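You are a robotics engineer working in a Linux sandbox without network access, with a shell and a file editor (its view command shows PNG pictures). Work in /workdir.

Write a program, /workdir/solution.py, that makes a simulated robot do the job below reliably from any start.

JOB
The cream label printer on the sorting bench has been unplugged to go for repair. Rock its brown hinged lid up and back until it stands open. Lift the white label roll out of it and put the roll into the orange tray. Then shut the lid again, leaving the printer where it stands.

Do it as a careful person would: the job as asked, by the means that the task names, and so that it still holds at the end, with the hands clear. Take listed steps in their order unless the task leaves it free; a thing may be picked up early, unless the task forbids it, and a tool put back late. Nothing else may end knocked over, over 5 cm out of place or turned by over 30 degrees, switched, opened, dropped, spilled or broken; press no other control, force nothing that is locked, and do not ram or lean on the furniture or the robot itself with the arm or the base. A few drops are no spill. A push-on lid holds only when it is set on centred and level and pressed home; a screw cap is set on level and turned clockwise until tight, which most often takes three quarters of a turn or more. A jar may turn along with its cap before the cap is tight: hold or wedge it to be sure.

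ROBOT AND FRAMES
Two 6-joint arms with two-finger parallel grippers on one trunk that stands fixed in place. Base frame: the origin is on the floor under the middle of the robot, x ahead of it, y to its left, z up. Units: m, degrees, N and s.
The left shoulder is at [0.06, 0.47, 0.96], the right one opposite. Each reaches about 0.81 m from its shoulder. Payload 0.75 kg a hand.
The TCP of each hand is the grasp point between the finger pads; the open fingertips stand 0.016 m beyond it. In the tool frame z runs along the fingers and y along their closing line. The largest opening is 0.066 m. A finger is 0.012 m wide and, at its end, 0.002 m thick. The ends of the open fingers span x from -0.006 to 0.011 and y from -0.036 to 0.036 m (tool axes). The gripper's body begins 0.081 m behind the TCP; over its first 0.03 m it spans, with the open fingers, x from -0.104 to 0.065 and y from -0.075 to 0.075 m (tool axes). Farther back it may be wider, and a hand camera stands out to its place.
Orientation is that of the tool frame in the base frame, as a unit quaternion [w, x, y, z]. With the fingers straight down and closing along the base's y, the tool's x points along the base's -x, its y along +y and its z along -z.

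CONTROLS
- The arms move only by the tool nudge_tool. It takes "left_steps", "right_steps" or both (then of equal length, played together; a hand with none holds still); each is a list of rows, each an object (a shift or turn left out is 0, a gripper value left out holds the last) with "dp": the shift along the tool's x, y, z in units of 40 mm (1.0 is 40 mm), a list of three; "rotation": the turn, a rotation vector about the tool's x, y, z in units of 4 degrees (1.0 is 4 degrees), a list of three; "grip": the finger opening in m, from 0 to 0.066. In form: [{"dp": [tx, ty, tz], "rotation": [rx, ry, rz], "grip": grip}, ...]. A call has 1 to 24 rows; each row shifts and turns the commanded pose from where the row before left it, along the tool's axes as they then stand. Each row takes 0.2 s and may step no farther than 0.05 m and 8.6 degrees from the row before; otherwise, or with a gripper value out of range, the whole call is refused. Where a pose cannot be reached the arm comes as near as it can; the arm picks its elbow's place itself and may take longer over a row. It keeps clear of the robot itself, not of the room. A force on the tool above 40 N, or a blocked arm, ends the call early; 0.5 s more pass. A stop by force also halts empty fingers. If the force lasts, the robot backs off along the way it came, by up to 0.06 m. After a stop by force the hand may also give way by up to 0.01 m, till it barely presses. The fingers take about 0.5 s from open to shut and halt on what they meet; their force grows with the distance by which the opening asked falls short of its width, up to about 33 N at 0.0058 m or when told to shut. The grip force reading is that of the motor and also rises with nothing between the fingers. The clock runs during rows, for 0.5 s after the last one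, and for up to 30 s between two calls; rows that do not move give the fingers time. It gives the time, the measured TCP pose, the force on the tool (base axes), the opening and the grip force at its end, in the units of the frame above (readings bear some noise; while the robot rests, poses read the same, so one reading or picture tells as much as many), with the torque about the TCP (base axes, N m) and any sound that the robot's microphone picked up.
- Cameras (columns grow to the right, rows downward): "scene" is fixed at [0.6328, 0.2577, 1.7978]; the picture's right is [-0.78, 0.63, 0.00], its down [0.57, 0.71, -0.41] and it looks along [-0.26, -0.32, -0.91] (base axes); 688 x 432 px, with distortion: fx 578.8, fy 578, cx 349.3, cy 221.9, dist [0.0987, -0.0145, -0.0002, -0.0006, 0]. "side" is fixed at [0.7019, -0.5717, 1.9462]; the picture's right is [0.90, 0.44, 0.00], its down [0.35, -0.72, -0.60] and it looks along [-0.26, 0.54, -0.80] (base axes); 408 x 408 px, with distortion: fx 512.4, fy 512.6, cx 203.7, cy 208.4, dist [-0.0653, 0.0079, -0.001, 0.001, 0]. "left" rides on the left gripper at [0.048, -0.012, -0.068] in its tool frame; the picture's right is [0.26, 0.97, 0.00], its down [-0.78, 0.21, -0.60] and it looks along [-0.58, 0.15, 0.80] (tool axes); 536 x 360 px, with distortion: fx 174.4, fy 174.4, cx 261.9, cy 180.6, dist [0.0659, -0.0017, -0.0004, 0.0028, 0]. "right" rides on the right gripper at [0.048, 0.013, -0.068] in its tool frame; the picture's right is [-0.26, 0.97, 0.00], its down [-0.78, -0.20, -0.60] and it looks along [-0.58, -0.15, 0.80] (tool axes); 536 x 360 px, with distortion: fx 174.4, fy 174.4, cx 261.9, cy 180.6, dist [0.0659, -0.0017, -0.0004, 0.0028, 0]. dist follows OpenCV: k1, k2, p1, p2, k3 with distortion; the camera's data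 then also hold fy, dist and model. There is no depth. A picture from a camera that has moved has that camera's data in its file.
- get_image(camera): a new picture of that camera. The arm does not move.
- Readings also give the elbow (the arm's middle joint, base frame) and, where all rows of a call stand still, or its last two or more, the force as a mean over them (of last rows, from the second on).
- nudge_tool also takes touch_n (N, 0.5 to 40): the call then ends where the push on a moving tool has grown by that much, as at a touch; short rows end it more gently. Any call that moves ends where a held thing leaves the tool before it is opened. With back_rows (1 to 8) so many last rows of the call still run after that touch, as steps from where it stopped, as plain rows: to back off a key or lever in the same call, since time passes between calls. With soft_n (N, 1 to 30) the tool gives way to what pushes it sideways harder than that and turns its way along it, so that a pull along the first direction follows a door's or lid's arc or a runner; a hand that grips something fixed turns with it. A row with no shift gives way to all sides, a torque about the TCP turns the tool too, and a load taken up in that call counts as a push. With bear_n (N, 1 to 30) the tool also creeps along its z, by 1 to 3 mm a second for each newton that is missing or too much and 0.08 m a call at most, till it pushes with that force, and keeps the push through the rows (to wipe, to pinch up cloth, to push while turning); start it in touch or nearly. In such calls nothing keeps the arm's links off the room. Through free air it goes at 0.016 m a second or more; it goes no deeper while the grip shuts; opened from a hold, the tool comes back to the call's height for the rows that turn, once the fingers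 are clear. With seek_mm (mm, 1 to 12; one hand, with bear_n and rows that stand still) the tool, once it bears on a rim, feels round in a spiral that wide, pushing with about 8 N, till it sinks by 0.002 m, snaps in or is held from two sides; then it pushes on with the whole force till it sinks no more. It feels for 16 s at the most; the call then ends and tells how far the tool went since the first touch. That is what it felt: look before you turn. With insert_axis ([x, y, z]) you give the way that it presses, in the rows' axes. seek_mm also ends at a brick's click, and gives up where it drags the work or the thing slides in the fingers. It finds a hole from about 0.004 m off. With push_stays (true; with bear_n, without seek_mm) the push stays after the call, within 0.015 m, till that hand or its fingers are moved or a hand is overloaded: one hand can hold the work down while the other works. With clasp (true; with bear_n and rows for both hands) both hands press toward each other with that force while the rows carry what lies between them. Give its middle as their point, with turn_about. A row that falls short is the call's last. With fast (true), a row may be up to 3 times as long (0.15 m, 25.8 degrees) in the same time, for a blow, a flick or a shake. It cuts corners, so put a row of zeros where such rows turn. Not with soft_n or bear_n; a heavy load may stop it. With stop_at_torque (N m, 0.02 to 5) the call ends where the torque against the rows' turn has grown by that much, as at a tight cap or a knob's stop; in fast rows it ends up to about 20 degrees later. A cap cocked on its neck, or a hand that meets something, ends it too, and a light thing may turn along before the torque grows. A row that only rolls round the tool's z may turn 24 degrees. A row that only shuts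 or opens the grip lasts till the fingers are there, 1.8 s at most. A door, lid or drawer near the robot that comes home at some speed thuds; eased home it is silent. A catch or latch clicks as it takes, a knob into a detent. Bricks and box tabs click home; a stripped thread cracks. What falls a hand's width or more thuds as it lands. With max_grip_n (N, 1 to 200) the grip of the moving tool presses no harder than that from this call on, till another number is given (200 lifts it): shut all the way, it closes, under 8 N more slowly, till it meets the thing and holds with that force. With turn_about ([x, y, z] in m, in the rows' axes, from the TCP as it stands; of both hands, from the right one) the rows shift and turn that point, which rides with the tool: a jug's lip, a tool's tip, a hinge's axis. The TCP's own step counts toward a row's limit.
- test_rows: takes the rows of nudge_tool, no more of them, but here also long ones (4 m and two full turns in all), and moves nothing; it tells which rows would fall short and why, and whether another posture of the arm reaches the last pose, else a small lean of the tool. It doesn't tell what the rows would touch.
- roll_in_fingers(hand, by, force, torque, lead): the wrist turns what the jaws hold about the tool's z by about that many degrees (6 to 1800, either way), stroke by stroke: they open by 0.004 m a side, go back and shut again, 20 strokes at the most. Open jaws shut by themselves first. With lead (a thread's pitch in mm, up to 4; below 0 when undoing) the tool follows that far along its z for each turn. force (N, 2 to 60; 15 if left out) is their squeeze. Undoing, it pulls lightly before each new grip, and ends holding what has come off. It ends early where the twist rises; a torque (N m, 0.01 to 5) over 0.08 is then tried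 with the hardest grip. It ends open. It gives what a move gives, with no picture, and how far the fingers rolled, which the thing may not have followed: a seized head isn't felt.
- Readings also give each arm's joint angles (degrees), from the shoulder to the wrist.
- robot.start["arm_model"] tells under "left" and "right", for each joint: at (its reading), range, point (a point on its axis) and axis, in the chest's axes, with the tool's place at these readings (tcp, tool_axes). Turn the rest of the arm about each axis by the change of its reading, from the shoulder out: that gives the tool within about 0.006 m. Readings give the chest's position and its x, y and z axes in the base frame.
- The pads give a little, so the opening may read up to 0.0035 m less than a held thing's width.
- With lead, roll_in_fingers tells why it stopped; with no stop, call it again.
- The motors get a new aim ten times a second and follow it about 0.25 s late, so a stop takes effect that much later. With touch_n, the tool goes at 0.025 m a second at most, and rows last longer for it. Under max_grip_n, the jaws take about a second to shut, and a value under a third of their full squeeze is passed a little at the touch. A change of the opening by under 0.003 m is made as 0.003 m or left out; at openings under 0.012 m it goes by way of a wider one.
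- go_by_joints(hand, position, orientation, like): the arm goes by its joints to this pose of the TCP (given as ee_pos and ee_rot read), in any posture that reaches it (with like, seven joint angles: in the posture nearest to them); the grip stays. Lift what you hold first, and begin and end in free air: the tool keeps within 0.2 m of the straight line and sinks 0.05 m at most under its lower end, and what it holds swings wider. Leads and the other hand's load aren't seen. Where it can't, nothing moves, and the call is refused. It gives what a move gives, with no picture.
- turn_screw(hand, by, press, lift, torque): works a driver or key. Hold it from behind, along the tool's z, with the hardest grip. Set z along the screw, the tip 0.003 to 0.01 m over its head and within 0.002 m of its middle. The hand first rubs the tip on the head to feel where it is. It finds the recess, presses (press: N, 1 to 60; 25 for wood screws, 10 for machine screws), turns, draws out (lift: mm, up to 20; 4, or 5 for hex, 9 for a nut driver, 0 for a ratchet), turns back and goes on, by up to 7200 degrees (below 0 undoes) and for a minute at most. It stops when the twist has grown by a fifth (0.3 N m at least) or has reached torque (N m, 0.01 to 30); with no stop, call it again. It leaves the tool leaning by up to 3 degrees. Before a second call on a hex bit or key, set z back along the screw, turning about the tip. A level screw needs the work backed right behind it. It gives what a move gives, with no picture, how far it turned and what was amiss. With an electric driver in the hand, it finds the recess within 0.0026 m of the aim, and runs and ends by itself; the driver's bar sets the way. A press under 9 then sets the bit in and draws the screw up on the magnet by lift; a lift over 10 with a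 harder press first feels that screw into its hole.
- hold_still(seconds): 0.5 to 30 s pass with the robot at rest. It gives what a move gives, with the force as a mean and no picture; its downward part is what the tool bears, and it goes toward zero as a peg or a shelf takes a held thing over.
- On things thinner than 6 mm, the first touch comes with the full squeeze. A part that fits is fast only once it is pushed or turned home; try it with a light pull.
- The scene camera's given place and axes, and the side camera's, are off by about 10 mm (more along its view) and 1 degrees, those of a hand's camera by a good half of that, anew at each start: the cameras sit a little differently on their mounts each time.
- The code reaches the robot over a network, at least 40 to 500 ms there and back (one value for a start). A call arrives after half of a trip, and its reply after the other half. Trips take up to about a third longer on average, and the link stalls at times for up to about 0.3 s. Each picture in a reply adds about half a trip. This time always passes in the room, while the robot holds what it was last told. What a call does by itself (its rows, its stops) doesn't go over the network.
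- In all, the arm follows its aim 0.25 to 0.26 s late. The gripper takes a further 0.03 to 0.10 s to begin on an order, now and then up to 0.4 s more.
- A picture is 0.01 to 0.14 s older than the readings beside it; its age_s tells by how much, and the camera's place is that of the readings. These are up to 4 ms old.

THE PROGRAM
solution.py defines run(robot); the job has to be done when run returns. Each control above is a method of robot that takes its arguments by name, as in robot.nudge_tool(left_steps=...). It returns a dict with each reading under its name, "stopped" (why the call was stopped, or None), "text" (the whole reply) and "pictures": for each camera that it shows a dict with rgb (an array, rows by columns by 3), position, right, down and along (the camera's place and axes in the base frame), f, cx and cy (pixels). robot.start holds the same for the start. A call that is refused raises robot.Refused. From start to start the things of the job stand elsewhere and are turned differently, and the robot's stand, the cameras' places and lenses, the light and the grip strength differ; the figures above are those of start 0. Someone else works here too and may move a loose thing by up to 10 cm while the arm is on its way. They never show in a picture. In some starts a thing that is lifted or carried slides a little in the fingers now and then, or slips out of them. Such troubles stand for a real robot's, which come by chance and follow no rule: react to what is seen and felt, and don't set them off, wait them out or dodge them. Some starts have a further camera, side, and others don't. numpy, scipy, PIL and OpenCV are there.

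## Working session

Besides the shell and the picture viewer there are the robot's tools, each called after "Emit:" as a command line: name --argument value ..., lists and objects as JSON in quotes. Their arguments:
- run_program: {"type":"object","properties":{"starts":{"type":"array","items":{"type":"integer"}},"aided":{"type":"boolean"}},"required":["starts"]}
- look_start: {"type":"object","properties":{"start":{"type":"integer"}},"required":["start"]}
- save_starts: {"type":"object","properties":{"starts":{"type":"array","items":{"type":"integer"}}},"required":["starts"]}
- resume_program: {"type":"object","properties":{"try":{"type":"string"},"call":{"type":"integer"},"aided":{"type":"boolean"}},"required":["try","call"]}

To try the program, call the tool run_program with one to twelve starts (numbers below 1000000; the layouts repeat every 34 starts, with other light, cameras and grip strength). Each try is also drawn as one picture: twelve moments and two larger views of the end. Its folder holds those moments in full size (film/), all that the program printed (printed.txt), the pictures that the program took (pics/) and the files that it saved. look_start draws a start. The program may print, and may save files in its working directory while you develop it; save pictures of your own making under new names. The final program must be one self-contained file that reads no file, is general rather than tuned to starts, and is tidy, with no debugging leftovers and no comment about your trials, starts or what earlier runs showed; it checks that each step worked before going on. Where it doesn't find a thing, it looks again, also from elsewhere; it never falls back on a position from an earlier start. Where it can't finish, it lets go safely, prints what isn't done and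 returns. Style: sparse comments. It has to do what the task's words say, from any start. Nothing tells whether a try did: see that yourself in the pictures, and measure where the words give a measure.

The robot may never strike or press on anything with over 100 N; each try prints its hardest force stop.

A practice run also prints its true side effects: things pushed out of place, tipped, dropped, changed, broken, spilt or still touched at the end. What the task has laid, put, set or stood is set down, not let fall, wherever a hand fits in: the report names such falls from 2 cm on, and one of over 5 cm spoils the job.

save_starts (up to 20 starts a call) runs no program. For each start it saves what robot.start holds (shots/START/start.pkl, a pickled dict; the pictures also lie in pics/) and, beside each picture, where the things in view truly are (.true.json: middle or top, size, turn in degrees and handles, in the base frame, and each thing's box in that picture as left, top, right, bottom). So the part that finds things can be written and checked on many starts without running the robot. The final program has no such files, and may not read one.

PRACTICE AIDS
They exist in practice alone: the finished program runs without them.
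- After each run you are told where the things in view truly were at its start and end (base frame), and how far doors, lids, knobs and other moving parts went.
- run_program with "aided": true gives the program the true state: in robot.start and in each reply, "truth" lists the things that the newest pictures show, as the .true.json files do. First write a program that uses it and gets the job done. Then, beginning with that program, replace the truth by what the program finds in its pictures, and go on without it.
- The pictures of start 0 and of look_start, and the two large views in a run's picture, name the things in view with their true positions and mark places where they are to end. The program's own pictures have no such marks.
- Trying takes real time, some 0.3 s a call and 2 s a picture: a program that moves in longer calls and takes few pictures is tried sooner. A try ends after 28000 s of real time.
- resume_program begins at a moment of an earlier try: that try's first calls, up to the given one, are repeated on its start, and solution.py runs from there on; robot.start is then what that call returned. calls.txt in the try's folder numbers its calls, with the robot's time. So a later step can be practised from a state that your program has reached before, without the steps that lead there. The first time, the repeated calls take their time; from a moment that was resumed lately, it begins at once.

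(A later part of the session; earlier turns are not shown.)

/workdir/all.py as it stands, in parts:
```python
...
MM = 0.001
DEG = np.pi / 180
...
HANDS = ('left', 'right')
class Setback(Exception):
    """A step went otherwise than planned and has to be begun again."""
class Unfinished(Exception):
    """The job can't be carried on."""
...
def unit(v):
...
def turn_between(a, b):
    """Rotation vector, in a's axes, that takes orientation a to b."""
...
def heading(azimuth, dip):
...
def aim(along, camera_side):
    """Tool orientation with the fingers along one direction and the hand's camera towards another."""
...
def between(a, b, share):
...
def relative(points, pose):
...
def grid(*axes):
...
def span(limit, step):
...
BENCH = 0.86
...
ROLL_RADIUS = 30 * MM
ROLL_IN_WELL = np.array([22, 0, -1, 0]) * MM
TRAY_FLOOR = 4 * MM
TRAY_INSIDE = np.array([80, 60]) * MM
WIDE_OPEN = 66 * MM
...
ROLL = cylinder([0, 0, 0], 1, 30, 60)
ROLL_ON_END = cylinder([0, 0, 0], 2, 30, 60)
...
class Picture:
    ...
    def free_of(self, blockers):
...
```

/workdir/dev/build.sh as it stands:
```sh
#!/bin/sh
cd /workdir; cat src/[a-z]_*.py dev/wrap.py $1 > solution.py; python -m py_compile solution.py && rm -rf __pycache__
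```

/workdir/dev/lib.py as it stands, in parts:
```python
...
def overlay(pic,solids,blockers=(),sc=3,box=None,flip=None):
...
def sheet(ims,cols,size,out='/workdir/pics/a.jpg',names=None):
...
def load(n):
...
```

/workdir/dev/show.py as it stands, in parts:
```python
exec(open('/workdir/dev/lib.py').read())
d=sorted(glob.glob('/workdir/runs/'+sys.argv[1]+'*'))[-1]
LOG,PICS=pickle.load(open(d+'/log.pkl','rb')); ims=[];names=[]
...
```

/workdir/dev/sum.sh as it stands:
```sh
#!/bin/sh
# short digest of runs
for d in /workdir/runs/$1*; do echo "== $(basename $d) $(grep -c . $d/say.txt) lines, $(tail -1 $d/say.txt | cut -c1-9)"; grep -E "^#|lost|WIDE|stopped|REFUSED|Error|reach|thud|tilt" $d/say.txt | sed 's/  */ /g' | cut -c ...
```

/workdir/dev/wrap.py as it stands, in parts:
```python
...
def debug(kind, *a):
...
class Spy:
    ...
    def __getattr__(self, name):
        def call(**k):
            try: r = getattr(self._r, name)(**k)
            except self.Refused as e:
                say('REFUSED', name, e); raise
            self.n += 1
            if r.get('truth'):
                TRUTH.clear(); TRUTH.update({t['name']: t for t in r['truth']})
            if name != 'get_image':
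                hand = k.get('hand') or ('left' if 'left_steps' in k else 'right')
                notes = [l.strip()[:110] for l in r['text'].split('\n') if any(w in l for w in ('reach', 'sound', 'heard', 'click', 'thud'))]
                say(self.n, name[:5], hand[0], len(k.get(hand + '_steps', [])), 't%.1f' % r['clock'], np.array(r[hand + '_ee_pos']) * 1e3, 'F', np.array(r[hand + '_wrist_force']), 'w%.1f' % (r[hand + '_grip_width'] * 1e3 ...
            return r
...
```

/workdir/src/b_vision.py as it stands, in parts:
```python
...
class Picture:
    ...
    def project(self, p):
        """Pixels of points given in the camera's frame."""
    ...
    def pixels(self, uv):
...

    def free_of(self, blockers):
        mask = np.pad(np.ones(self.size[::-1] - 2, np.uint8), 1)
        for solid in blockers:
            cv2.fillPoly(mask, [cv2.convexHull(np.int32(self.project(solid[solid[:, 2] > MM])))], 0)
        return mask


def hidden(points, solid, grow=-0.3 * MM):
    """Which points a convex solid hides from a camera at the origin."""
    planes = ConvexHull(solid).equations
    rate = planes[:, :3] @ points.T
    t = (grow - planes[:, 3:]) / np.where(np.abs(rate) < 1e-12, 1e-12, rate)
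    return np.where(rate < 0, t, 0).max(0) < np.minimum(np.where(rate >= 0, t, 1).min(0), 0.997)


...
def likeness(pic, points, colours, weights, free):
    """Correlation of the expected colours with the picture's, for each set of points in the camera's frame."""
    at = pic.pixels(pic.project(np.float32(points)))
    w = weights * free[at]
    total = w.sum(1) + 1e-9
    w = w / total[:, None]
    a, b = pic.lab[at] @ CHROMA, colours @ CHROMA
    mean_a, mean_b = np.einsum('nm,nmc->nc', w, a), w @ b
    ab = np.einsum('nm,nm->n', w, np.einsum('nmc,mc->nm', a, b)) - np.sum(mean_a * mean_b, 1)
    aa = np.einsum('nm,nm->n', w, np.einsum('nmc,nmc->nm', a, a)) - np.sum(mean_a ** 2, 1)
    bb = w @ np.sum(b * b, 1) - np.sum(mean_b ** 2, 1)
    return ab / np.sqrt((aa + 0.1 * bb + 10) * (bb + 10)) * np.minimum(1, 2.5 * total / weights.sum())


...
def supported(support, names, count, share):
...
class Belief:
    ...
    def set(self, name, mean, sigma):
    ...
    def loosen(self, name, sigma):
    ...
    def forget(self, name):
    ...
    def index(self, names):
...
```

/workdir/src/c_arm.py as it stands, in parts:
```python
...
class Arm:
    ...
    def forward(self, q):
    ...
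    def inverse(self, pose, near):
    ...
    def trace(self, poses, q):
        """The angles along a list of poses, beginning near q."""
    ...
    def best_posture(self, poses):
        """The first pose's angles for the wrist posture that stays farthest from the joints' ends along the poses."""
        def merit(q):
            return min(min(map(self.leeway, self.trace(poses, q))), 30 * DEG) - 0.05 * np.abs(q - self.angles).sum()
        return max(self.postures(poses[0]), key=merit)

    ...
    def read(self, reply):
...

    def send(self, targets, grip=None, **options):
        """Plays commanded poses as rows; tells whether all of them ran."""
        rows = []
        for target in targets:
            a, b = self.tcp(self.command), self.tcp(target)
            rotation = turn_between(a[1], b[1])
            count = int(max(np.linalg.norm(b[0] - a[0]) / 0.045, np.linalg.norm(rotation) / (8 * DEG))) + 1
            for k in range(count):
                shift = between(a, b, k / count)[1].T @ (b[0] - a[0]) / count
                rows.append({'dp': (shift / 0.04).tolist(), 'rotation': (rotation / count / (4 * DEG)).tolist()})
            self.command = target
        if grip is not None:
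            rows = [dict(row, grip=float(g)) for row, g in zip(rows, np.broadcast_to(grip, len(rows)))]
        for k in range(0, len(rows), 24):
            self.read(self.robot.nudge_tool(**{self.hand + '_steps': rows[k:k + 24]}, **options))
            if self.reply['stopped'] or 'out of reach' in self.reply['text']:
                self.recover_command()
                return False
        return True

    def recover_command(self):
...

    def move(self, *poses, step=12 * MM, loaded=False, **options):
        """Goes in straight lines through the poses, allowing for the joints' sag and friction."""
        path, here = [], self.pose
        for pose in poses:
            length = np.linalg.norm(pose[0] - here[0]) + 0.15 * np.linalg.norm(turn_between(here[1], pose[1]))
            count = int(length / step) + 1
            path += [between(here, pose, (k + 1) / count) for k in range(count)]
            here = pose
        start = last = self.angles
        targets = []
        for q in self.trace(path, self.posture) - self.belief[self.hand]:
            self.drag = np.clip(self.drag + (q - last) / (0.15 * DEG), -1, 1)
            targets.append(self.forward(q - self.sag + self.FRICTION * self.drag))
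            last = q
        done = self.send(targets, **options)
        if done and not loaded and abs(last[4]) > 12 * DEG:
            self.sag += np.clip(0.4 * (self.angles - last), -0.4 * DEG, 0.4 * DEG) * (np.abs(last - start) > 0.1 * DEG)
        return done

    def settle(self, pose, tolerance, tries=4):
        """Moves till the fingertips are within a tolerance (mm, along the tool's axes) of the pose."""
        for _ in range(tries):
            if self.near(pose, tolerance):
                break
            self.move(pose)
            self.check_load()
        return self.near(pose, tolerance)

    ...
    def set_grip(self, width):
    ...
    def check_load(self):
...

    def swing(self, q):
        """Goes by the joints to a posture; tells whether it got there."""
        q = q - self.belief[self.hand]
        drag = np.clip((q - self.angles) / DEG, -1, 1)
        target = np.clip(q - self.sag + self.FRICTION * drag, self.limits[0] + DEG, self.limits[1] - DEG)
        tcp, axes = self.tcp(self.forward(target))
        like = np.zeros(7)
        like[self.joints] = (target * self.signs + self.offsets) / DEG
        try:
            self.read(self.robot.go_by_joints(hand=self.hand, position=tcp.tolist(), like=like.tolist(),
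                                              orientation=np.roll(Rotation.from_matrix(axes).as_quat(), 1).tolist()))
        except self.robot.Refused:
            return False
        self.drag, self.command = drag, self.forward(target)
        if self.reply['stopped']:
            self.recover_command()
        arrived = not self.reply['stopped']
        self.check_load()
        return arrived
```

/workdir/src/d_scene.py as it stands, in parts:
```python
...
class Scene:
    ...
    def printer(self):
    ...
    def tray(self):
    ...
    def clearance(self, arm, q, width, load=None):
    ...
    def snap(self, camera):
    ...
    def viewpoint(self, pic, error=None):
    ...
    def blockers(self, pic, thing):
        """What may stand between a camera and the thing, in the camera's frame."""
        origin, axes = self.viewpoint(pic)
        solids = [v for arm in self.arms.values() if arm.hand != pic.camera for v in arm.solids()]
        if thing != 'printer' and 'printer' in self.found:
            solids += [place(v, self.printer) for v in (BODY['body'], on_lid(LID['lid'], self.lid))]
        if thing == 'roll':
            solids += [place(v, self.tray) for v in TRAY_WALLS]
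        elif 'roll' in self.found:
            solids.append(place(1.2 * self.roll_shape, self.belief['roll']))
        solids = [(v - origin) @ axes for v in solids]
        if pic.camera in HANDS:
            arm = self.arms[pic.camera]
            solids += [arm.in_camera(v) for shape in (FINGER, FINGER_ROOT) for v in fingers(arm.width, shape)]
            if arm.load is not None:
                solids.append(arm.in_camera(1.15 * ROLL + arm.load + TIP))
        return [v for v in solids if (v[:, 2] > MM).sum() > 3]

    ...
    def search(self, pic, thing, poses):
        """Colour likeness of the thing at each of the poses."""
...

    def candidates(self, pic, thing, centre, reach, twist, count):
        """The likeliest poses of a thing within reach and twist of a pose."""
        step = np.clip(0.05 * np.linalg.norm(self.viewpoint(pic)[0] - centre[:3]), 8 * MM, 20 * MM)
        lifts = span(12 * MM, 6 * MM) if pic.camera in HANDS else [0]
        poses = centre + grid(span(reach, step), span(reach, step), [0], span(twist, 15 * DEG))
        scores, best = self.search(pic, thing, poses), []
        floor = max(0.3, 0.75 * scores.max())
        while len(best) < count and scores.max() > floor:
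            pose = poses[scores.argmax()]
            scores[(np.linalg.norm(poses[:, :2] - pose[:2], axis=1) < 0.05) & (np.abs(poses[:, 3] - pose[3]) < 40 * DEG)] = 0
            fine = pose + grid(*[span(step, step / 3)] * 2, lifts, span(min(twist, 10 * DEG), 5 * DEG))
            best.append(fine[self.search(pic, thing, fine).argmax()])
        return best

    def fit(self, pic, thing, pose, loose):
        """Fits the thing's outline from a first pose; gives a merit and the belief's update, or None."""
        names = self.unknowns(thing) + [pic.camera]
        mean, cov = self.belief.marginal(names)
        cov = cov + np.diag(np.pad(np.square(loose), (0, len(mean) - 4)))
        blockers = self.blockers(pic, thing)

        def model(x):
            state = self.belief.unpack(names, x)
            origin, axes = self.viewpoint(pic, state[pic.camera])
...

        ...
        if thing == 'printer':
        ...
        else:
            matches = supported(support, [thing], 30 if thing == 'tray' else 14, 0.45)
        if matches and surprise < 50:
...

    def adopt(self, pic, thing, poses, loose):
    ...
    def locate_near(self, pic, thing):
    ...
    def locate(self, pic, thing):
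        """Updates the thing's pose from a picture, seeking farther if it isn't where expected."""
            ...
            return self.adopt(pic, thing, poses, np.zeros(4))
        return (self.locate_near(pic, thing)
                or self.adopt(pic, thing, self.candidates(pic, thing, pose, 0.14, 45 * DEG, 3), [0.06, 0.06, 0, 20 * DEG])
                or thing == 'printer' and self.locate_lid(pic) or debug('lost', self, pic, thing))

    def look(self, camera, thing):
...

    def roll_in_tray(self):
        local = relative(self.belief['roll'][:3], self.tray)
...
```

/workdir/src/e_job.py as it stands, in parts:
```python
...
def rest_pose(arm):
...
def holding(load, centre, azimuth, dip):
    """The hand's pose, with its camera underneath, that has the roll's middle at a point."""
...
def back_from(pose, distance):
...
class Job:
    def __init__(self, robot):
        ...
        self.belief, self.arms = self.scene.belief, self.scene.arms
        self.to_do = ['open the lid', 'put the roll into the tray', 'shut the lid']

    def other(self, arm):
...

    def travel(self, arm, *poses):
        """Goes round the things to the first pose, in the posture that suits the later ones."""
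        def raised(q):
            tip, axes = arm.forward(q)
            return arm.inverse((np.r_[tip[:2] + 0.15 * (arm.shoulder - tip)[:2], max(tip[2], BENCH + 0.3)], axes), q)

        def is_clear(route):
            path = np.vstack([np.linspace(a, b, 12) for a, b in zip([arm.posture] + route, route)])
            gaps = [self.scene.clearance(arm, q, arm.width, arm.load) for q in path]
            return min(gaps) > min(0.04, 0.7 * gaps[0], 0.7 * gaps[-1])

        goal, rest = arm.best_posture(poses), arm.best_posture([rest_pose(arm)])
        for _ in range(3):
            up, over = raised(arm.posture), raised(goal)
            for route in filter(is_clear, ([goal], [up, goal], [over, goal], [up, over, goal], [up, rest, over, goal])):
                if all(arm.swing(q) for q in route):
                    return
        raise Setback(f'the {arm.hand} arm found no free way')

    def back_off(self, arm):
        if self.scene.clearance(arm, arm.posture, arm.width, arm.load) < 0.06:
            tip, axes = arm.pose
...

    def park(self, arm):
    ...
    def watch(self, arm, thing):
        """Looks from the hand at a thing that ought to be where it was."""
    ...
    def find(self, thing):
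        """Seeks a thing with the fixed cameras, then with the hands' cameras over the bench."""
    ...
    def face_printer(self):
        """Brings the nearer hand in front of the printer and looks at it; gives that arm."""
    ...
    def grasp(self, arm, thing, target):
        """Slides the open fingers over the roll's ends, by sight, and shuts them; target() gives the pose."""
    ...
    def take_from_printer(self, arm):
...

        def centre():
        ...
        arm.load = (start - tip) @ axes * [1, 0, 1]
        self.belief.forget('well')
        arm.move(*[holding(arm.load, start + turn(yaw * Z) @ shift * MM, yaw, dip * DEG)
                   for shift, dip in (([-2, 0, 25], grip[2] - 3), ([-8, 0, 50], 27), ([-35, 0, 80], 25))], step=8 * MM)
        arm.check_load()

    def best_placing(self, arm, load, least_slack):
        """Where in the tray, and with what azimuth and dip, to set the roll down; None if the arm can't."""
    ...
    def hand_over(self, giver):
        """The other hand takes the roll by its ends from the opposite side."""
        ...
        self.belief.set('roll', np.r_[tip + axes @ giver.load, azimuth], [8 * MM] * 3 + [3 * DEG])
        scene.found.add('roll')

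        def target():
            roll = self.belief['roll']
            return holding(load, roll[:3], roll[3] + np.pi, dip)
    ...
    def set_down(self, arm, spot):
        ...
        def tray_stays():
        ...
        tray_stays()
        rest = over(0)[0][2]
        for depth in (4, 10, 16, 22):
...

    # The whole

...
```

```bash
cd /workdir && grep -E "roll \[4..\. |left roll|^#" runs/011_start2/say.txt | grep -E "left roll|^#" | sed 's/  */ /g' | cut -c1-170 | head -20; python dev/show.py 011_start2 23,24,28,29 2
```

```text
# setback the right arm found no free way
 lost 23 left roll [ 480.1 39.7 1047.1 90. ] r47/153 s3 [125.6 -1. 24.5] T:95.0 [596. -30. 951.] tray [580. 155.] roll [ 486. 36. 1050.]
 lost 24 left roll [ 480.1 39.7 1047.1 90. ] r62/189 s4 [91.4 -1. 18.4] T:95.0 [596. -30. 951.] tray [580. 155.] roll [ 486. 36. 1050.]
# setback lost sight of the roll
 lost 27 left roll [ 480.9 41.6 1047. 90. ] r55/145 s3 [125.4 -1.6 24.7] T:95.0 [596. -30. 951.] tray [580. 155.] roll [ 486. 36. 1049.]
 lost 28 left roll [ 480.9 41.6 1047. 90. ] r34/183 s9 [90.5 -1.4 16.9] T:95.0 [596. -30. 951.] tray [580. 155.] roll [ 486. 36. 1049.]
# setback lost sight of the roll
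 lost 31 left roll [ 480.4 40.3 1047. 90. ] r50/160 s3 [126. -1. 25.8] T:95.0 [596. -30. 951.] tray [580. 155.] roll [ 486. 35. 1049.]
 lost 32 left roll [ 480.4 40.3 1047. 90. ] r33/228 s7 [90.2 -0.6 18.5] T:95.0 [596. -30. 951.] tray [580. 155.] roll [ 486. 35. 1049.]
# setback lost sight of the roll
 lost 35 left roll [ 480.3 39.7 1048.6 90. ] r63/170 s4 [125.2 -1.2 25.7] T:95.0 [596. -30. 951.] tray [580. 155.] roll [ 486. 34. 1051.]
 lost 36 left roll [ 480.3 39.7 1048.6 90. ] r80/258 s3 [90.8 -0.2 19.1] T:95.0 [596. -30. 951.] tray [580. 155.] roll [ 486. 34. 1051.]
# setback lost sight of the roll
 lost 39 left roll [ 479.9 39.7 1049.4 90. ] r62/161 s3 [124.8 -2.3 26.9] T:95.0 [596. -30. 951.] tray [580. 155.] roll [ 485. 34. 1052.]
 loca 40 left roll WIDE [ 335.8 5.6 1050.7 70.5] r50/112 s9 [171.8 -98.4 6.1] T:95.0 [596. -30. 951.] tray [580. 155.] roll [ 485. 34. 1052.]
# setback the roll has moved
 lost 43 left roll [ 480.2 39.6 1050.6 90. ] r55/170 s3 [124.5 -1.1 26.4] T:95.0 [596. -30. 951.] tray [580. 155.] roll [ 486. 34. 1052.]
 loca 44 left roll WIDE [ 595.7 25. 1051.3 90.2] r51/98 s4 [104.6 117.4 19.7] T:95.0 [596. -30. 951.] tray [580. 155.] roll [ 486. 34. 1052.]
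# setback the roll has moved
 loca 47 left roll WIDE [ 498.5 18.3 1053.8 89.7] r50/159 s3 [146.3 18.4 19.7] T:95.0 [596. -30. 951.] tray [580. 155.] roll [ 486. 34. 1051.]
```

View /workdir/pics/a.jpg

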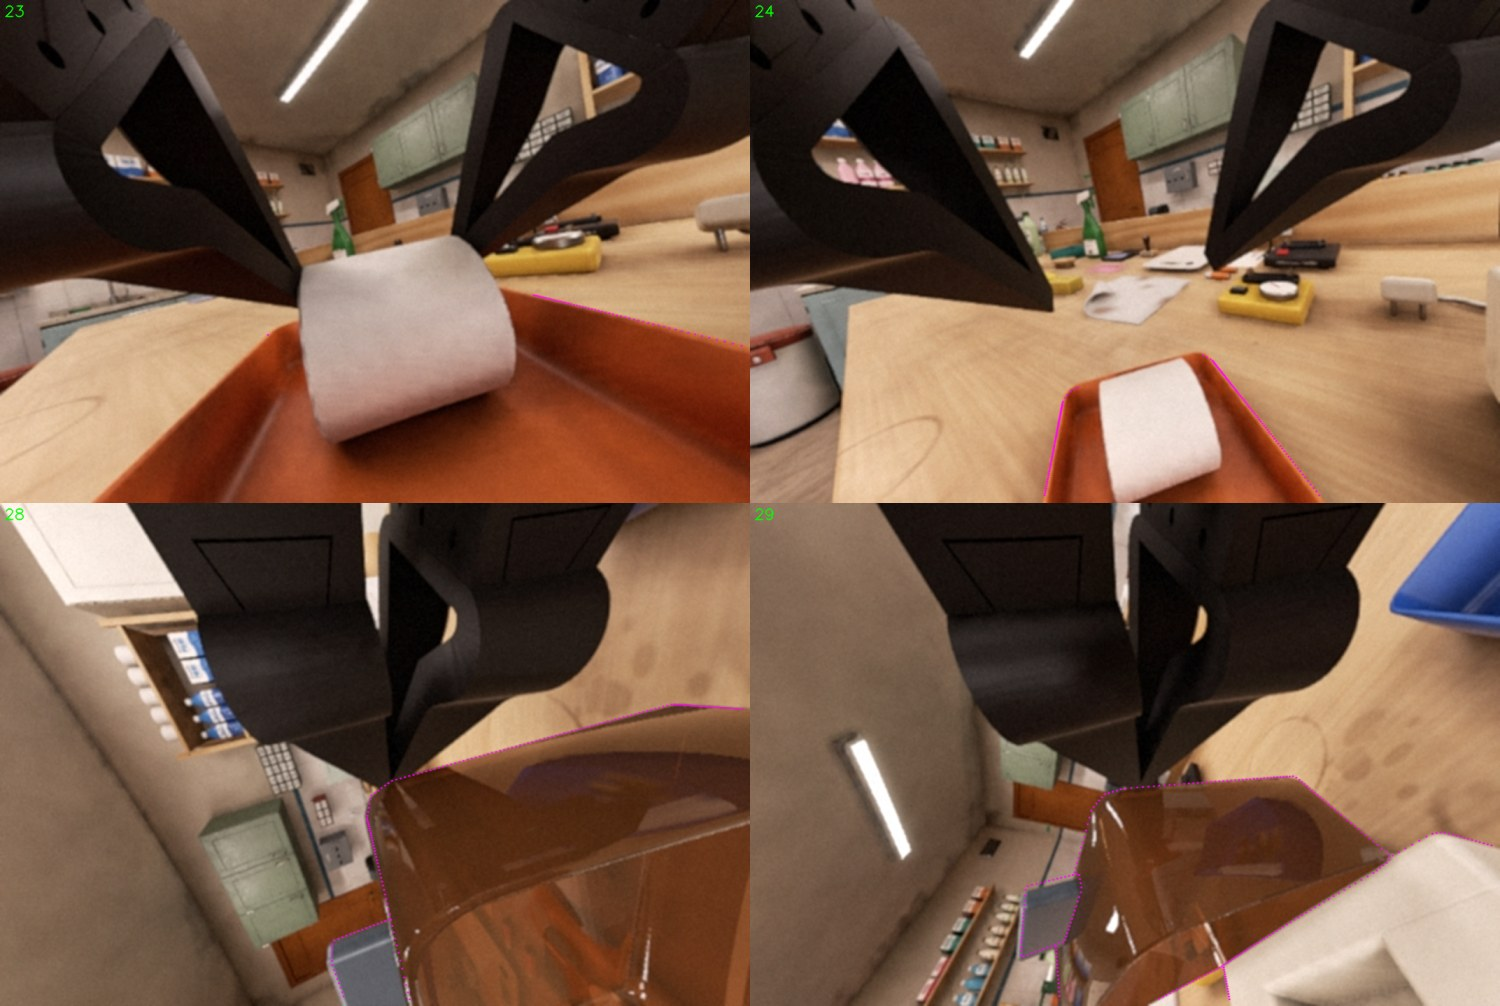

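```bash
cd /workdir && sed -i "s|sys.argv\[1\]+'\*'))\[-1\]|sys.argv[1]))[-1]|" dev/show.py && python dev/show.py 011_start2 23,24,40 3
```

```text
(no output)
```

View /workdir/pics/a.jpg

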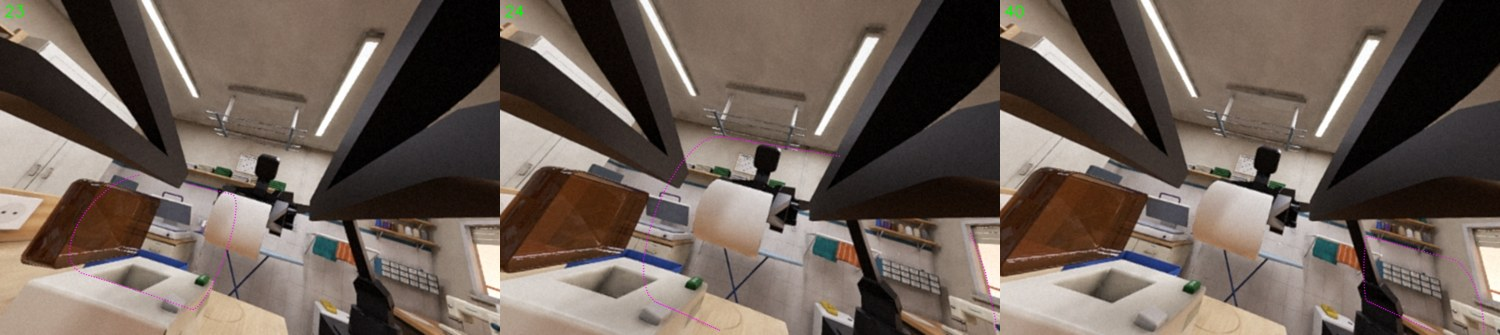

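```bash
cd /workdir && python - <<'EOF'
exec(open('/workdir/dev/lib.py').read())
LOG,PICS=pickle.load(open('/workdir/runs/011_start2/log.pkl','rb')); ims=[]
for f in LOG:
    if f['n'] in(23,24):
        print(f['n'],f['support'],round(f['surprise']),f['x'][:3]*1e3,f['x'][3:]/DEG,len(f['blockers']))
        pic=Picture(*PICS[f['n']])
        if len(ims)<2: ims.append(overlay(pic,f['solids'],(),3,[150,90,400,270]))
ims.append(cv2.cvtColor(pic.free_of(f['blockers'])*255,cv2.COLOR_GRAY2BGR)[::-1,::-1].copy())
sheet(ims,3,(450,320))
EOF
```

```text
23 {'roll': (9, 84)} 0 [ 480.7   39.7 1046.7] [89.9 -0.1 -0.  -0.  -0.2  0.1 -0.1] 15
23 {'roll': (47, 153)} 3 [ 520.5  132.6 1046.7] [89.3 -0.3  0.   0.1 -0.4  0.2 -0.6] 15
23 {'roll': (25, 128)} 6 [ 526.1  116.  1047. ] [48.8 -0.2 -0.   0.  -0.4 -0.  -0.1] 15
23 {'roll': (20, 76)} 1 [ 444.2    7.1 1045.3] [90.6  0.2 -0.1 -0.2 -1.4  0.  -0.3] 15
24 {'roll': (16, 105)} 0 [ 481.2   40.6 1046. ] [89.9 -0.2 -0.1 -0.1 -0.6  0.2  0.2] 15
24 {'roll': (62, 189)} 4 [ 458.2  144.9 1048.7] [86.  -0.2  0.3  0.3  0.1 -0.1 -1.4] 15
24 {'roll': (17, 105)} 1 [ 455.3   33.9 1045.6] [75.   0.1 -0.1 -0.2 -1.1 -0.1 -0.2] 15
24 {'roll': (20, 79)} 1 [ 441.8  -10.7 1046.1] [87.1  0.2 -0.1 -0.2 -0.6 -0.1  0.5] 15
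```

View /workdir/pics/a.jpg

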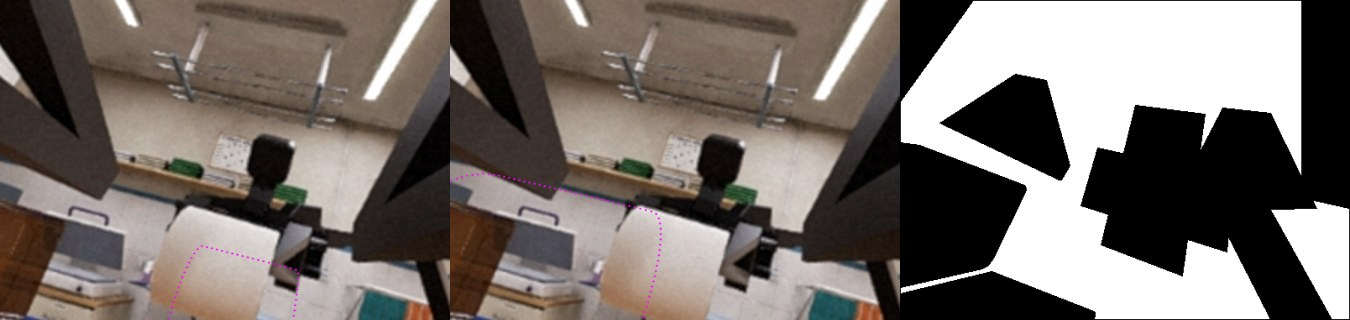

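```bash
cd /workdir && python - <<'EOF'
s=open('src/b_vision.py').read()
a=s.index("    def free_of"); b=s.index("def hidden")
s=s[:a]+'''    def free_depth(self, blockers):
        """How far each pixel sees before one of the blockers may be in the way."""
        depth = np.pad(np.full(self.size[::-1] - 2, 9, np.float32), 1)
        for solid in sorted(blockers, key=lambda v: -v[:, 2].min()):
            outline = cv2.convexHull(np.int32(self.project(solid[solid[:, 2] > MM])))
            cv2.fillPoly(depth, [outline], float(solid[:, 2].min()))
        depth[[0, -1]] = depth[:, [0, -1]] = 0
        return depth


'''+s[b:]
s=s.replace("depth = np.pad(np.full(self.size[::-1] - 2, 9, np.float32), 1)","depth = np.full(self.size[::-1], 9, np.float32)")
s=s.replace("w = weights * free[at]","w = weights * ((points[..., 2] < free[at]) & (points[..., 2] > 0))")
open('src/b_vision.py','w').write(s)

s=open('src/c_arm.py').read()
a=s.index("    def move("); b=s.index("    def settle")
s=s[:a]+'''    def follow(self, postures, loaded=False):
        """Goes through postures that lie close together, allowing for the joints' sag and friction."""
        start = last = self.angles
        targets = []
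        for q in postures - self.belief[self.hand]:
            self.drag = np.clip(self.drag + (q - last) / (0.15 * DEG), -1, 1)
            targets.append(self.forward(q - self.sag + self.FRICTION * self.drag))
            last = q
        done = self.send(targets)
        if done and not loaded and abs(last[4]) > 12 * DEG:
            self.sag += np.clip(0.4 * (self.angles - last), -0.4 * DEG, 0.4 * DEG) * (np.abs(last - start) > 0.1 * DEG)
        self.check_load()
        return done

    def move(self, *poses, step=12 * MM, loaded=False):
        """Goes in straight lines through the poses; loaded tells that the hand pushes on something."""
        path, here = [], self.pose
        for pose in poses:
            length = np.linalg.norm(pose[0] - here[0]) + 0.15 * np.linalg.norm(turn_between(here[1], pose[1]))
            count = int(length / step) + 1
            path += [between(here, pose, (k + 1) / count) for k in range(count)]
            here = pose
        return self.follow(self.trace(path, self.posture), loaded)

'''+s[b:]
s=s.replace('''            self.move(pose)
            self.check_load()
''','''            self.move(pose)
''')
s=s.replace("def send(self, targets, grip=None, **options):","def send(self, targets, grip=None):").replace("rows[k:k + 24]}, **options))","rows[k:k + 24]}))")
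a=s.index("    def swing")
s=s[:a]+'''    def swing(self, q):
        """Turns all joints evenly to a posture; tells whether it got there."""
        if self.load is None:
            try:
                return self.go_by_joints(q - self.belief[self.hand])
            except self.robot.Refused:
                pass
        count = int(np.max(np.abs(q - self.posture) / np.array([2, 2, 2.5, 6, 4, 6]) / DEG)) + 2
        self.follow(np.linspace(self.posture, q, count)[1:])
        return np.linalg.norm(self.pose[0] - self.forward(q)[0]) < 0.03 and np.abs(self.posture - q).max() < 30 * DEG

    def go_by_joints(self, angles):
        drag = np.clip((angles - self.angles) / DEG, -1, 1)
        target = np.clip(angles - self.sag + self.FRICTION * drag, self.limits[0] + DEG, self.limits[1] - DEG)
        tcp, axes = self.tcp(self.forward(target))
        like = np.zeros(7)
        like[self.joints] = (target * self.signs + self.offsets) / DEG
        self.read(self.robot.go_by_joints(hand=self.hand, position=tcp.tolist(), like=like.tolist(),
                                          orientation=np.roll(Rotation.from_matrix(axes).as_quat(), 1).tolist()))
        self.drag, self.command = drag, self.forward(target)
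        if self.reply['stopped']:
            self.recover_command()
        return not self.reply['stopped']
'''
s=s.replace('''            return min(min(map(self.leeway, self.trace(poses, q))), 30 * DEG) - 0.05 * np.abs(q - self.angles).sum()
''','''            flips = self.load is not None and q[4] * self.angles[4] < 0
            leeway = min(map(self.leeway, self.trace(poses, q)))
            return min(leeway, 30 * DEG) - 0.03 * np.abs(q - self.angles).sum() - 0.15 * flips
''')
open('src/c_arm.py','w').write(s)

s=open('src/d_scene.py').read()
s=s.replace("pic.free_of(","pic.free_depth(")
a=s.index("    def candidates"); b=s.index("    def fit(")
s=s[:a]+'''    def candidates(self, pic, thing, centre, reach, twist, count):
        """The likeliest poses of a thing within reach and twist of a pose."""
        step = np.clip(0.05 * np.linalg.norm(self.viewpoint(pic)[0] - centre[:3]), 8 * MM, 20 * MM)
        lifts = span(20 * MM if pic.camera in HANDS else 0, 10 * MM)
        poses = centre + grid(span(reach, step), span(reach, step), [0] if twist else lifts, span(twist, 15 * DEG))
        scores, best = self.search(pic, thing, poses), []
        floor = max(0.3, 0.75 * scores.max())
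        while len(best) < count and scores.max() > floor:
            pose = poses[scores.argmax()]
            scores[(np.linalg.norm(poses[:, :2] - pose[:2], axis=1) < 0.05) & (np.abs(poses[:, 3] - pose[3]) < 40 * DEG)] = 0
            fine = pose + grid(*[span(step, step / 3)] * 2, lifts / 2, span(min(twist, 10 * DEG), 5 * DEG))
            best.append(fine[self.search(pic, thing, fine).argmax()])
        return best

'''+s[b:]
s=s.replace("matches = supported(support, [thing], 30 if thing == 'tray' else 14, 0.45)","matches = supported(support, ['tray'], 25, 0.5) or supported(support, ['roll'], 12, 0.65)")
s=s.replace('''        return (self.locate_near(pic, thing)
''','''        if thing == 'roll':
            return self.locate_near(pic, thing) or debug('lost', self, pic, thing)
        return (self.locate_near(pic, thing)
''')
a=s.index("    def roll_in_tray")
s=s[:a]+'''    def resting_height(self, spots):
        """How high the roll's middle lies at these places."""
        points = np.c_[spots, np.zeros(len(spots))]
        p, t = relative(points, self.printer)[:, :2], relative(points, self.tray)[:, :2]
        top, floor = self.printer[2], self.tray[2]
        places = [np.all(np.abs(p - ROLL_IN_WELL[:2]) < 0.02, 1), np.all(np.abs(p) < 0.075, 1),
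                  np.all(np.abs(p - [-0.11, 0]) < 0.045, 1), np.all(np.abs(t) < TRAY_INSIDE, 1)]
        return np.select(places, [top - ROLL_RADIUS, top, top - 0.08, floor + TRAY_FLOOR], floor) + ROLL_RADIUS

    def seek_roll(self, pic, centre, reach):
        """Seeks the loose roll, on its side or on end, within reach of a point."""
        self.found.discard('roll')
        spots = centre[:2] + grid(span(reach, 0.012), span(reach, 0.012))
        spots = np.c_[spots, self.resting_height(spots)]
        if pic.camera in self.before:
            origin, axes = self.viewpoint(pic)
            change = cv2.blur(np.linalg.norm(pic.lab - self.before[pic.camera].lab, axis=-1), (13, 13))
            spots = spots[change[pic.pixels(pic.project((spots - origin) @ axes))] > 8]
        options, sigma = [], [12 * MM, 12 * MM, 3 * MM, 15 * DEG]
        for self.roll_shape, yaws in ((ROLL, span(75 * DEG, 25 * DEG)), (ROLL_ON_END, [0])) * (len(spots) > 0):
            poses = np.vstack([np.c_[spots, np.full(len(spots), yaw)] for yaw in yaws])
            scores = self.search(pic, 'roll', poses)
            for _ in range(8):
                score, pose = scores.max(), poses[scores.argmax()]
                scores[(np.linalg.norm(poses[:, :2] - pose[:2], axis=1) < 0.03) & (np.abs(poses[:, 3] - pose[3]) < 30 * DEG)] = 0
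                self.belief.set('roll', pose, sigma)
                fit = score > 0.45 and self.fit(pic, 'roll', pose, np.zeros(4))
                if fit:
                    good, total = fit[1][3]['roll']
                    options.append((score * good / (total + 5), pose, self.roll_shape))
        debug('seek', pic.n, [(round(m, 2), p[:3] * 1e3, int(p[3] / DEG), s is ROLL) for m, p, s in sorted(options, key=lambda o: -o[0])[:3]])
        if not options:
            return False
        _, pose, self.roll_shape = max(options, key=lambda option: option[0])
        self.belief.set('roll', pose, sigma)
        return self.adopt(pic, 'roll', [pose], np.zeros(4))

    def roll_in_tray(self):
        local = relative(self.belief['roll'][:3], self.tray)
        return np.all(np.abs(local[:2]) < TRAY_INSIDE - 12 * MM) and local[2] < TRAY_FLOOR + ROLL_RADIUS + 10 * MM

    def roll_in_well(self):
        return np.linalg.norm(relative(self.belief['roll'][:3], self.printer) - ROLL_IN_WELL[:3]) < 0.025
'''
open('src/d_scene.py','w').write(s)

s=open('src/e_job.py').read()
a=s.index("    def travel"); b=s.index("    def back_off")
s=s[:a]+'''    def travel(self, arm, *poses):
        """Goes round the things to the first pose, in the posture that suits the later ones."""
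        def raised(q):
            tip, axes = arm.forward(q)
            rise = max(BENCH + 0.3 - tip[2], 0)
            return arm.inverse((tip + rise * (Z + 0.5 * unit(arm.shoulder - tip) * [1, 1, 0]), axes), q)

        def is_clear(route):
            path = np.vstack([np.linspace(a, b, 12) for a, b in zip([arm.posture] + route, route)])
            gaps = [self.scene.clearance(arm, q, arm.width, arm.load) for q in path]
            return min(gaps) > min(0.04, 0.7 * gaps[0], 0.7 * gaps[-1])

        for _ in range(3):
            goal, rest = arm.best_posture(poses), arm.best_posture([rest_pose(arm)])
            up, over = raised(arm.posture), raised(goal)
            route = next(filter(is_clear, ([goal], [up, goal], [over, goal], [up, over, goal], [up, rest, over, goal])), None)
            if route and all(arm.swing(q) for q in route):
                return
        raise Setback(f'the {arm.hand} arm found no free way')

'''+s[b:]
s=s.replace('''step=8 * MM)
        arm.check_load()
''','''step=8 * MM)
''')
s=s.replace('''        self.belief.forget('well')
        arm.move(''','''        self.belief.forget('well')
        self.roll_is_out = True
        arm.move(''')
s=s.replace("        self.to_do = [","        self.roll_is_out = False\n        self.to_do = [")
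a=s.index("    def best_placing")
s=s[:a]+'''    def pick_up(self):
        """Takes the roll from wherever it has come to rest; gives the arm that has it."""
        scene, options = self.scene, []
        load, roll = np.array([0, 0, 7]) * MM, self.belief['roll']
        turns = [0, np.pi] if scene.roll_shape is ROLL else span(150 * DEG, 30 * DEG)
        for arm in self.arms.values():
            reaches_tray = self.best_placing(arm, load, 20 * MM) is not None
            for twist, dip in grid(turns, np.arange(30, 121, 10) * DEG):
                poses = [back_from(holding(load, roll[:3], roll[3] + twist, dip), back) for back in (0.12, 0.06, 0)]
                slack = min(map(arm.slack, poses))
                if slack < 6 * MM:
                    continue
                path = arm.trace(poses, arm.best_posture(poses))
                gap = min(scene.clearance(arm, q, WIDE_OPEN) for q in path)
                bend = min(min(abs(q[4]), arm.leeway(q)) for q in path)
                merit = min(gap, 0.02) + 0.3 * min(slack, 0.04) + 0.03 * min(bend, 0.4) + 0.01 * (np.sin(dip) + reaches_tray)
                options += [(merit, arm, twist, dip)] * int(gap > 0 and bend > 3 * DEG)
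        if not options:
            raise Unfinished('the roll lies where no hand can take it')
        _, arm, twist, dip = max(options, key=lambda option: option[0])

        def target():
            return holding(load, self.belief['roll'][:3], self.belief['roll'][3] + twist, dip)

        self.park(self.other(arm))
        arm.set_grip(WIDE_OPEN)
        self.travel(arm, back_from(target(), 0.12), target())
        self.belief.loosen('roll', [5 * MM, 5 * MM, 0, 10 * DEG])
        self.watch(arm, 'roll')
        self.grasp(arm, 'roll', target)
        tip, axes = arm.pose
        centre = self.belief['roll'][:3]
        arm.load = (centre - tip) @ axes * [1, 0, 1]
        scene.found.discard('roll')
        scene.roll_shape = ROLL
        arm.move(*[self.over(arm, arm.load, centre, self.belief['roll'][3] + twist, dip, h) for h in (0.03, 0.08)])
        return arm

    def find_roll(self):
        """Seeks the loose roll with the fixed cameras, then with the hands' cameras."""
        scene = self.scene
        for arm in self.arms.values():
            self.park(arm)
        self.robot.hold_still(seconds=2)
        for camera in scene.cameras:
            pic = scene.snap(camera)
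            scene.locate(pic, 'tray')
            if scene.seek_roll(pic, np.array([0.6, 0]), 0.55):
                return
        for arm in self.arms.values():
            for x, y in ((0.42, 0.05), (0.55, 0.15), (0.45, 0.35)):
                self.travel(arm, (np.array([x, y * arm.side, BENCH + 0.3]), aim(heading(0, 75 * DEG), -X)))
                if scene.seek_roll(scene.snap(arm.hand), arm.pose[0] + 0.05 * X, 0.25):
                    return
            self.park(arm)
        raise Setback('the roll was not found')

'''+s[a:]
s=s.replace("        scene.found.add('roll')\n\n        def target","        scene.found.add('roll')\n        scene.roll_shape = ROLL\n\n        def target")
a=s.index("        rest = over(0)[0][2]"); b=s.index("    # The whole")
s=s[:a]+'''        self.lower(arm, over)
        tray_stays()
        self.release(arm, over)
        self.travel(arm, holding(np.array([25, 0, 110]) * MM, spot[0], spot[1], 45 * DEG))
        pic = scene.snap(arm.hand)
        if not (scene.seek_roll(pic, scene.tray, 0.08) and scene.locate(pic, 'tray') and scene.roll_in_tray()):
            raise Setback('the roll was not seen in the tray')

    @staticmethod
    def lower(arm, over):
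        """Lowers the roll till it rests; over(height) gives the hand's pose."""
        arm.move(over(0.008), step=5 * MM, loaded=True)
        for depth in (1, 6, 12, 18):
            if arm.pose[0][2] < over(0)[0][2] + 3 * MM:
                break
            arm.move(over(-depth * MM), step=3 * MM, loaded=True)

    @staticmethod
    def release(arm, over):
        shift = arm.pose[0] - over(0)[0]
        way = [(tip + shift, axes) for tip, axes in map(over, (0.02, 0.045))]
        arm.load = None
        arm.set_grip(WIDE_OPEN)
        arm.move(*way, step=6 * MM, loaded=True)

    def get_roll(self):
        """Gives the arm that has taken the roll, or None if the roll lies in the tray."""
        scene = self.scene
        if self.roll_is_out:
            self.find_roll()
            if scene.roll_in_tray():
                return None
            if not scene.roll_in_well():
                return self.pick_up()
            scene.found.discard('roll')
        self.belief.set('well', ROLL_IN_WELL, [5 * MM, 2.5 * MM, 1.5 * MM, 2 * DEG])
        arm = self.face_printer()
        self.roll_is_out = not supported(scene.support, ['roll'], 10, 0.6)
        if self.roll_is_out:
            self.belief.forget('well')
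            raise Setback('the roll was not seen in the printer')
        self.take_from_printer(arm)
        return arm

    def move_roll(self):
        scene = self.scene
        if 'tray' not in scene.found:
            self.find('tray')
        arm = next((arm for arm in self.arms.values() if arm.load is not None), None) or self.get_roll()
        if arm is None:
            return
        for camera in scene.cameras:
            scene.look(camera, 'tray')
        spot = self.best_placing(arm, arm.load, 20 * MM)
        if spot is None:
            arm = self.hand_over(arm)
            spot = self.best_placing(arm, arm.load, 8 * MM)
        if spot is None:
            raise Setback('the tray is out of reach')
        self.set_down(arm, spot)

'''+s[b:]
open('src/e_job.py','w').write(s)
s=open('dev/wrap.py').read()
s=s.replace("hand = k.get('hand') or ('left' if 'left_steps' in k else 'right')","hand = k.get('hand') or ('left' if 'left_steps' in k else 'right')")
open('dev/wrap.py','w').write(s)
EOF
dev/build.sh; sed -n '/tray \[459/,$p' runs/011_start12/say.txt | sed 's/  */ /g' | cut -c1-170 | sed -n '1,18p'
```

```text
(no output)
```

Emit:
run_program --starts '[2,7,12]' --aided true

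```text
start 2: the program ran to its end; ended at 170 s after 99 calls; force stops 0; side effects: none; picture: runs/012_start2/film.png
truly, at the start (base frame, m): printer lid middle [0.612, -0.03, 0.981], turned to -0.0 degrees (shut 0.0, open 95.0); lost property tray middle [0.58, 0.155, 0.875], turned -93.0 degrees; print button middle [0.534, -0.075, 0.954], slid to -0.0 (shut 0.0, open 0.004); printer switch middle [0.533, 0.015, 0.954], turned to -0.0 degrees (shut 0.0, open 18.0); label dial middle [0.512, 0.003, 0.901], turned to 0.0 degrees (shut 0.0, open 180.0); label printer middle [0.558, -0.03, 0.905], turned -90.0 degrees
truly, at the end (base frame, m): printer lid middle [0.612, -0.03, 0.981], turned to -0.0 degrees (shut 0.0, open 95.0); label roll middle [0.583, 0.131, 0.894], turned 77.0 degrees; lost property tray middle [0.58, 0.155, 0.875], turned -93.0 degrees
truly, parts that move: printer lid turns from 0 (shut) to 95 (open) degrees: -0 at the start, -0 to 95 on the way, -0 at the end; print button slides from 0 (shut) to 4 (open) mm: -0 at the start, -0 to -0 on the way, -0 at the end; printer switch turns from 0 (shut) to 18 (open) degrees: -0 at the start, -0 to -0 on the way, -0 at the end; label dial turns from 0 (shut) to 180 (open) degrees: 0 at the start, 0 to 0 on the way, 0 at the end; peg jaw turns from 0 (shut) to 14 (open) degrees: -0 at the start, -0 to -0 on the way, -0 at the end; peg jaw turns from 0 (shut) to 14 (open) degrees: -0 at the start, -0 to -0 on the way, -0 at the end; peg jaw turns from 0 (shut) to 14 (open) degrees: -0 at the start, -0 to -0 on the way, -0 at the end; peg jaw turns from 0 (shut) to 14 (open) degrees: -0 at the start, -0 to -0 on the way, -0 at the end

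start 7: the program ran to its end; ended at 158 s after 101 calls; force stops 0; side effects: none; picture: runs/012_start7/film.png
truly, at the start (base frame, m): printer lid middle [0.562, -0.03, 0.981], turned to -0.0 degrees (shut 0.0, open 95.0); lost property tray middle [0.538, 0.174, 0.875], turned 66.0 degrees; printer switch middle [0.483, 0.015, 0.954], turned to -0.0 degrees (shut 0.0, open 18.0); print button middle [0.484, -0.075, 0.954], slid to -0.0 (shut 0.0, open 0.004); label dial middle [0.462, 0.003, 0.901], turned to 0.0 degrees (shut 0.0, open 180.0); label printer middle [0.508, -0.03, 0.905], turned -90.0 degrees
truly, at the end (base frame, m): printer lid middle [0.562, -0.03, 0.981], turned to -0.0 degrees (shut 0.0, open 95.0); label roll middle [0.552, 0.183, 0.893], turned 77.0 degrees; lost property tray middle [0.54, 0.174, 0.875], turned 66.0 degrees
truly, parts that move: printer lid turns from 0 (shut) to 95 (open) degrees: -0 at the start, -0 to 95 on the way, -0 at the end; printer switch turns from 0 (shut) to 18 (open) degrees: -0 at the start, -0 to -0 on the way, -0 at the end; print button slides from 0 (shut) to 4 (open) mm: -0 at the start, -0 to -0 on the way, -0 at the end; label dial turns from 0 (shut) to 180 (open) degrees: 0 at the start, 0 to 0 on the way, 0 at the end; peg jaw turns from 0 (shut) to 14 (open) degrees: -0 at the start, -0 to -0 on the way, -0 at the end; peg jaw turns from 0 (shut) to 14 (open) degrees: -0 at the start, -0 to -0 on the way, -0 at the end; peg jaw turns from 0 (shut) to 14 (open) degrees: -0 at the start, -0 to -0 on the way, -0 at the end; peg jaw turns from 0 (shut) to 14 (open) degrees: -0 at the start, -0 to -0 on the way, -0 at the end

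start 12: the program ran to its end; ended at 151 s after 94 calls; force stops 0; side effects: none; picture: runs/012_start12/film.png
truly, at the start (base frame, m): printer lid middle [0.562, -0.08, 0.981], turned to -0.0 degrees (shut 0.0, open 95.0); lost property tray middle [0.458, 0.247, 0.875], turned -131.0 degrees; print button middle [0.484, -0.125, 0.954], slid to -0.0 (shut 0.0, open 0.004); printer switch middle [0.483, -0.035, 0.954], turned to -0.0 degrees (shut 0.0, open 18.0); label dial middle [0.462, -0.047, 0.901], turned to 0.0 degrees (shut 0.0, open 180.0); label printer middle [0.508, -0.08, 0.905], turned -90.0 degrees
truly, at the end (base frame, m): printer lid middle [0.562, -0.08, 0.981], turned to -0.0 degrees (shut 0.0, open 95.0); label roll middle [0.455, 0.209, 0.893], turned -39.0 degrees; lost property tray middle [0.458, 0.247, 0.875], turned -131.0 degrees
truly, parts that move: printer lid turns from 0 (shut) to 95 (open) degrees: -0 at the start, -0 to 95 on the way, -0 at the end; print button slides from 0 (shut) to 4 (open) mm: -0 at the start, -0 to -0 on the way, -0 at the end; printer switch turns from 0 (shut) to 18 (open) degrees: -0 at the start, -0 to -0 on the way, -0 at the end; label dial turns from 0 (shut) to 180 (open) degrees: 0 at the start, 0 to 0 on the way, 0 at the end; peg jaw turns from 0 (shut) to 14 (open) degrees: -0 at the start, -0 to -0 on the way, -0 at the end; peg jaw turns from 0 (shut) to 14 (open) degrees: -0 at the start, -0 to -0 on the way, -0 at the end; peg jaw turns from 0 (shut) to 14 (open) degrees: -0 at the start, -0 to -0 on the way, -0 at the end; peg jaw turns from 0 (shut) to 14 (open) degrees: -0 at the start, -0 to -0 on the way, -0 at the end
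```

```bash
cd /workdir && dev/sum.sh 012 200 10
```

```text
== 012_start12 102 lines, cpu 25.06
 lost 21 right tray [459.7 246.4 859.9 49.1] s0 [-45.1 -18.6 161.2] T:95.0 [545. -80. 951.] tray [458. 247.] roll [ 449. 203. 1010.]
# seek 25 [(np.float64(0.4), array([459.4, 210.5, 893.5]), 75, True), (np.float64(0.38), array([459.4, 210.5, 893.5]), 25, True)]
 lost 31 right printer [545.1 -80.3 950.2 0.3] lid 48.4 b0/32 l90/183 t17/52 s2 [ 44.1 -47.5 93.8] T:43.5 [545. -80. 951.] tray [458. 247.] roll [455. 209. 893.]
# setback lost sight of the printer
== 012_start2 106 lines, cpu 18.77
# seek 29 [(np.float64(0.45), array([588.9, 133.5, 893.5]), 0, True), (np.float64(0.4), array([600.9, 145.5, 893.5]), -50, True)]
== 012_start7 107 lines, cpu 21.24
 loca 3 side tray WIDE [542.3 159.2 859.9 65.6] t51/66 s0 
 loca 28 left tray WIDE [533.8 172.5 860. 66.2] t113/207 s0 [15.2 -4.7 44.3] T:93.9 [545. -30. 951.] tray [539. 174.] roll [550. 183. 893.]
68 nudge l 3 t109.1 [537.1 181.7 919. ] F [0.4 0. 0.6] w66.0 g0 left hand out of reach, approached as far as the arm can: row 1 (row 1: the arm can't take that pose from this 
# seek 29 [(np.float64(0.37), array([557.8, 184.5, 894. ]), -50, True)]
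```

```bash
cd /workdir && sed -n '/^46 /,/^72 /p' runs/012_start7/say.txt | sed 's/  */ /g; s/T:.*tray \[[^]]*\]//' | cut -c1-130; python - <<'EOF'
exec(open('/workdir/dev/lib.py').read())
ims=[]
LOG,PICS=pickle.load(open('/workdir/runs/012_start12/log.pkl','rb'))
for n in(31,25):
    fs=[f for f in LOG if f['n']==n]; print(n,[(f['support'].get('lid') or f['support'].get('roll'),f['support'].get('body')) for f in fs][:12])
    f=fs[0] if n==31 else [f for f in fs if f['thing']=='roll'][-1]; pic=Picture(*PICS[n]); ims.append(overlay(pic,f['solids'],f['blockers'],2,[0,0,536,360]))
LOG,PICS=pickle.load(open('/workdir/runs/012_start7/log.pkl','rb'))
for n in(24,28):
    f=[f for f in LOG if f['n']==n][0]; pic=Picture(*PICS[n]); ims.append(overlay(pic,f['solids'],f['blockers'],2,[0,0,536,360]))
sheet(ims,2,(670,450))
EOF
```

```text
31 [((90, 183), (0, 32)), ((57, 169), (10, 60)), ((31, 143), (7, 78)), ((25, 151), (23, 67)), ((7, 173), (1, 86)), ((8, 142), (39, 124)), ((53, 184), (0, 39)), ((48, 151), (17, 76)), ((9, 153), (1, 39)), ((55, 160), (1, 30))]
25 [((67, 101), None), ((67, 101), None), ((27, 78), None), ((41, 80), None), ((67, 101), None), (None, None), (None, None)]
```

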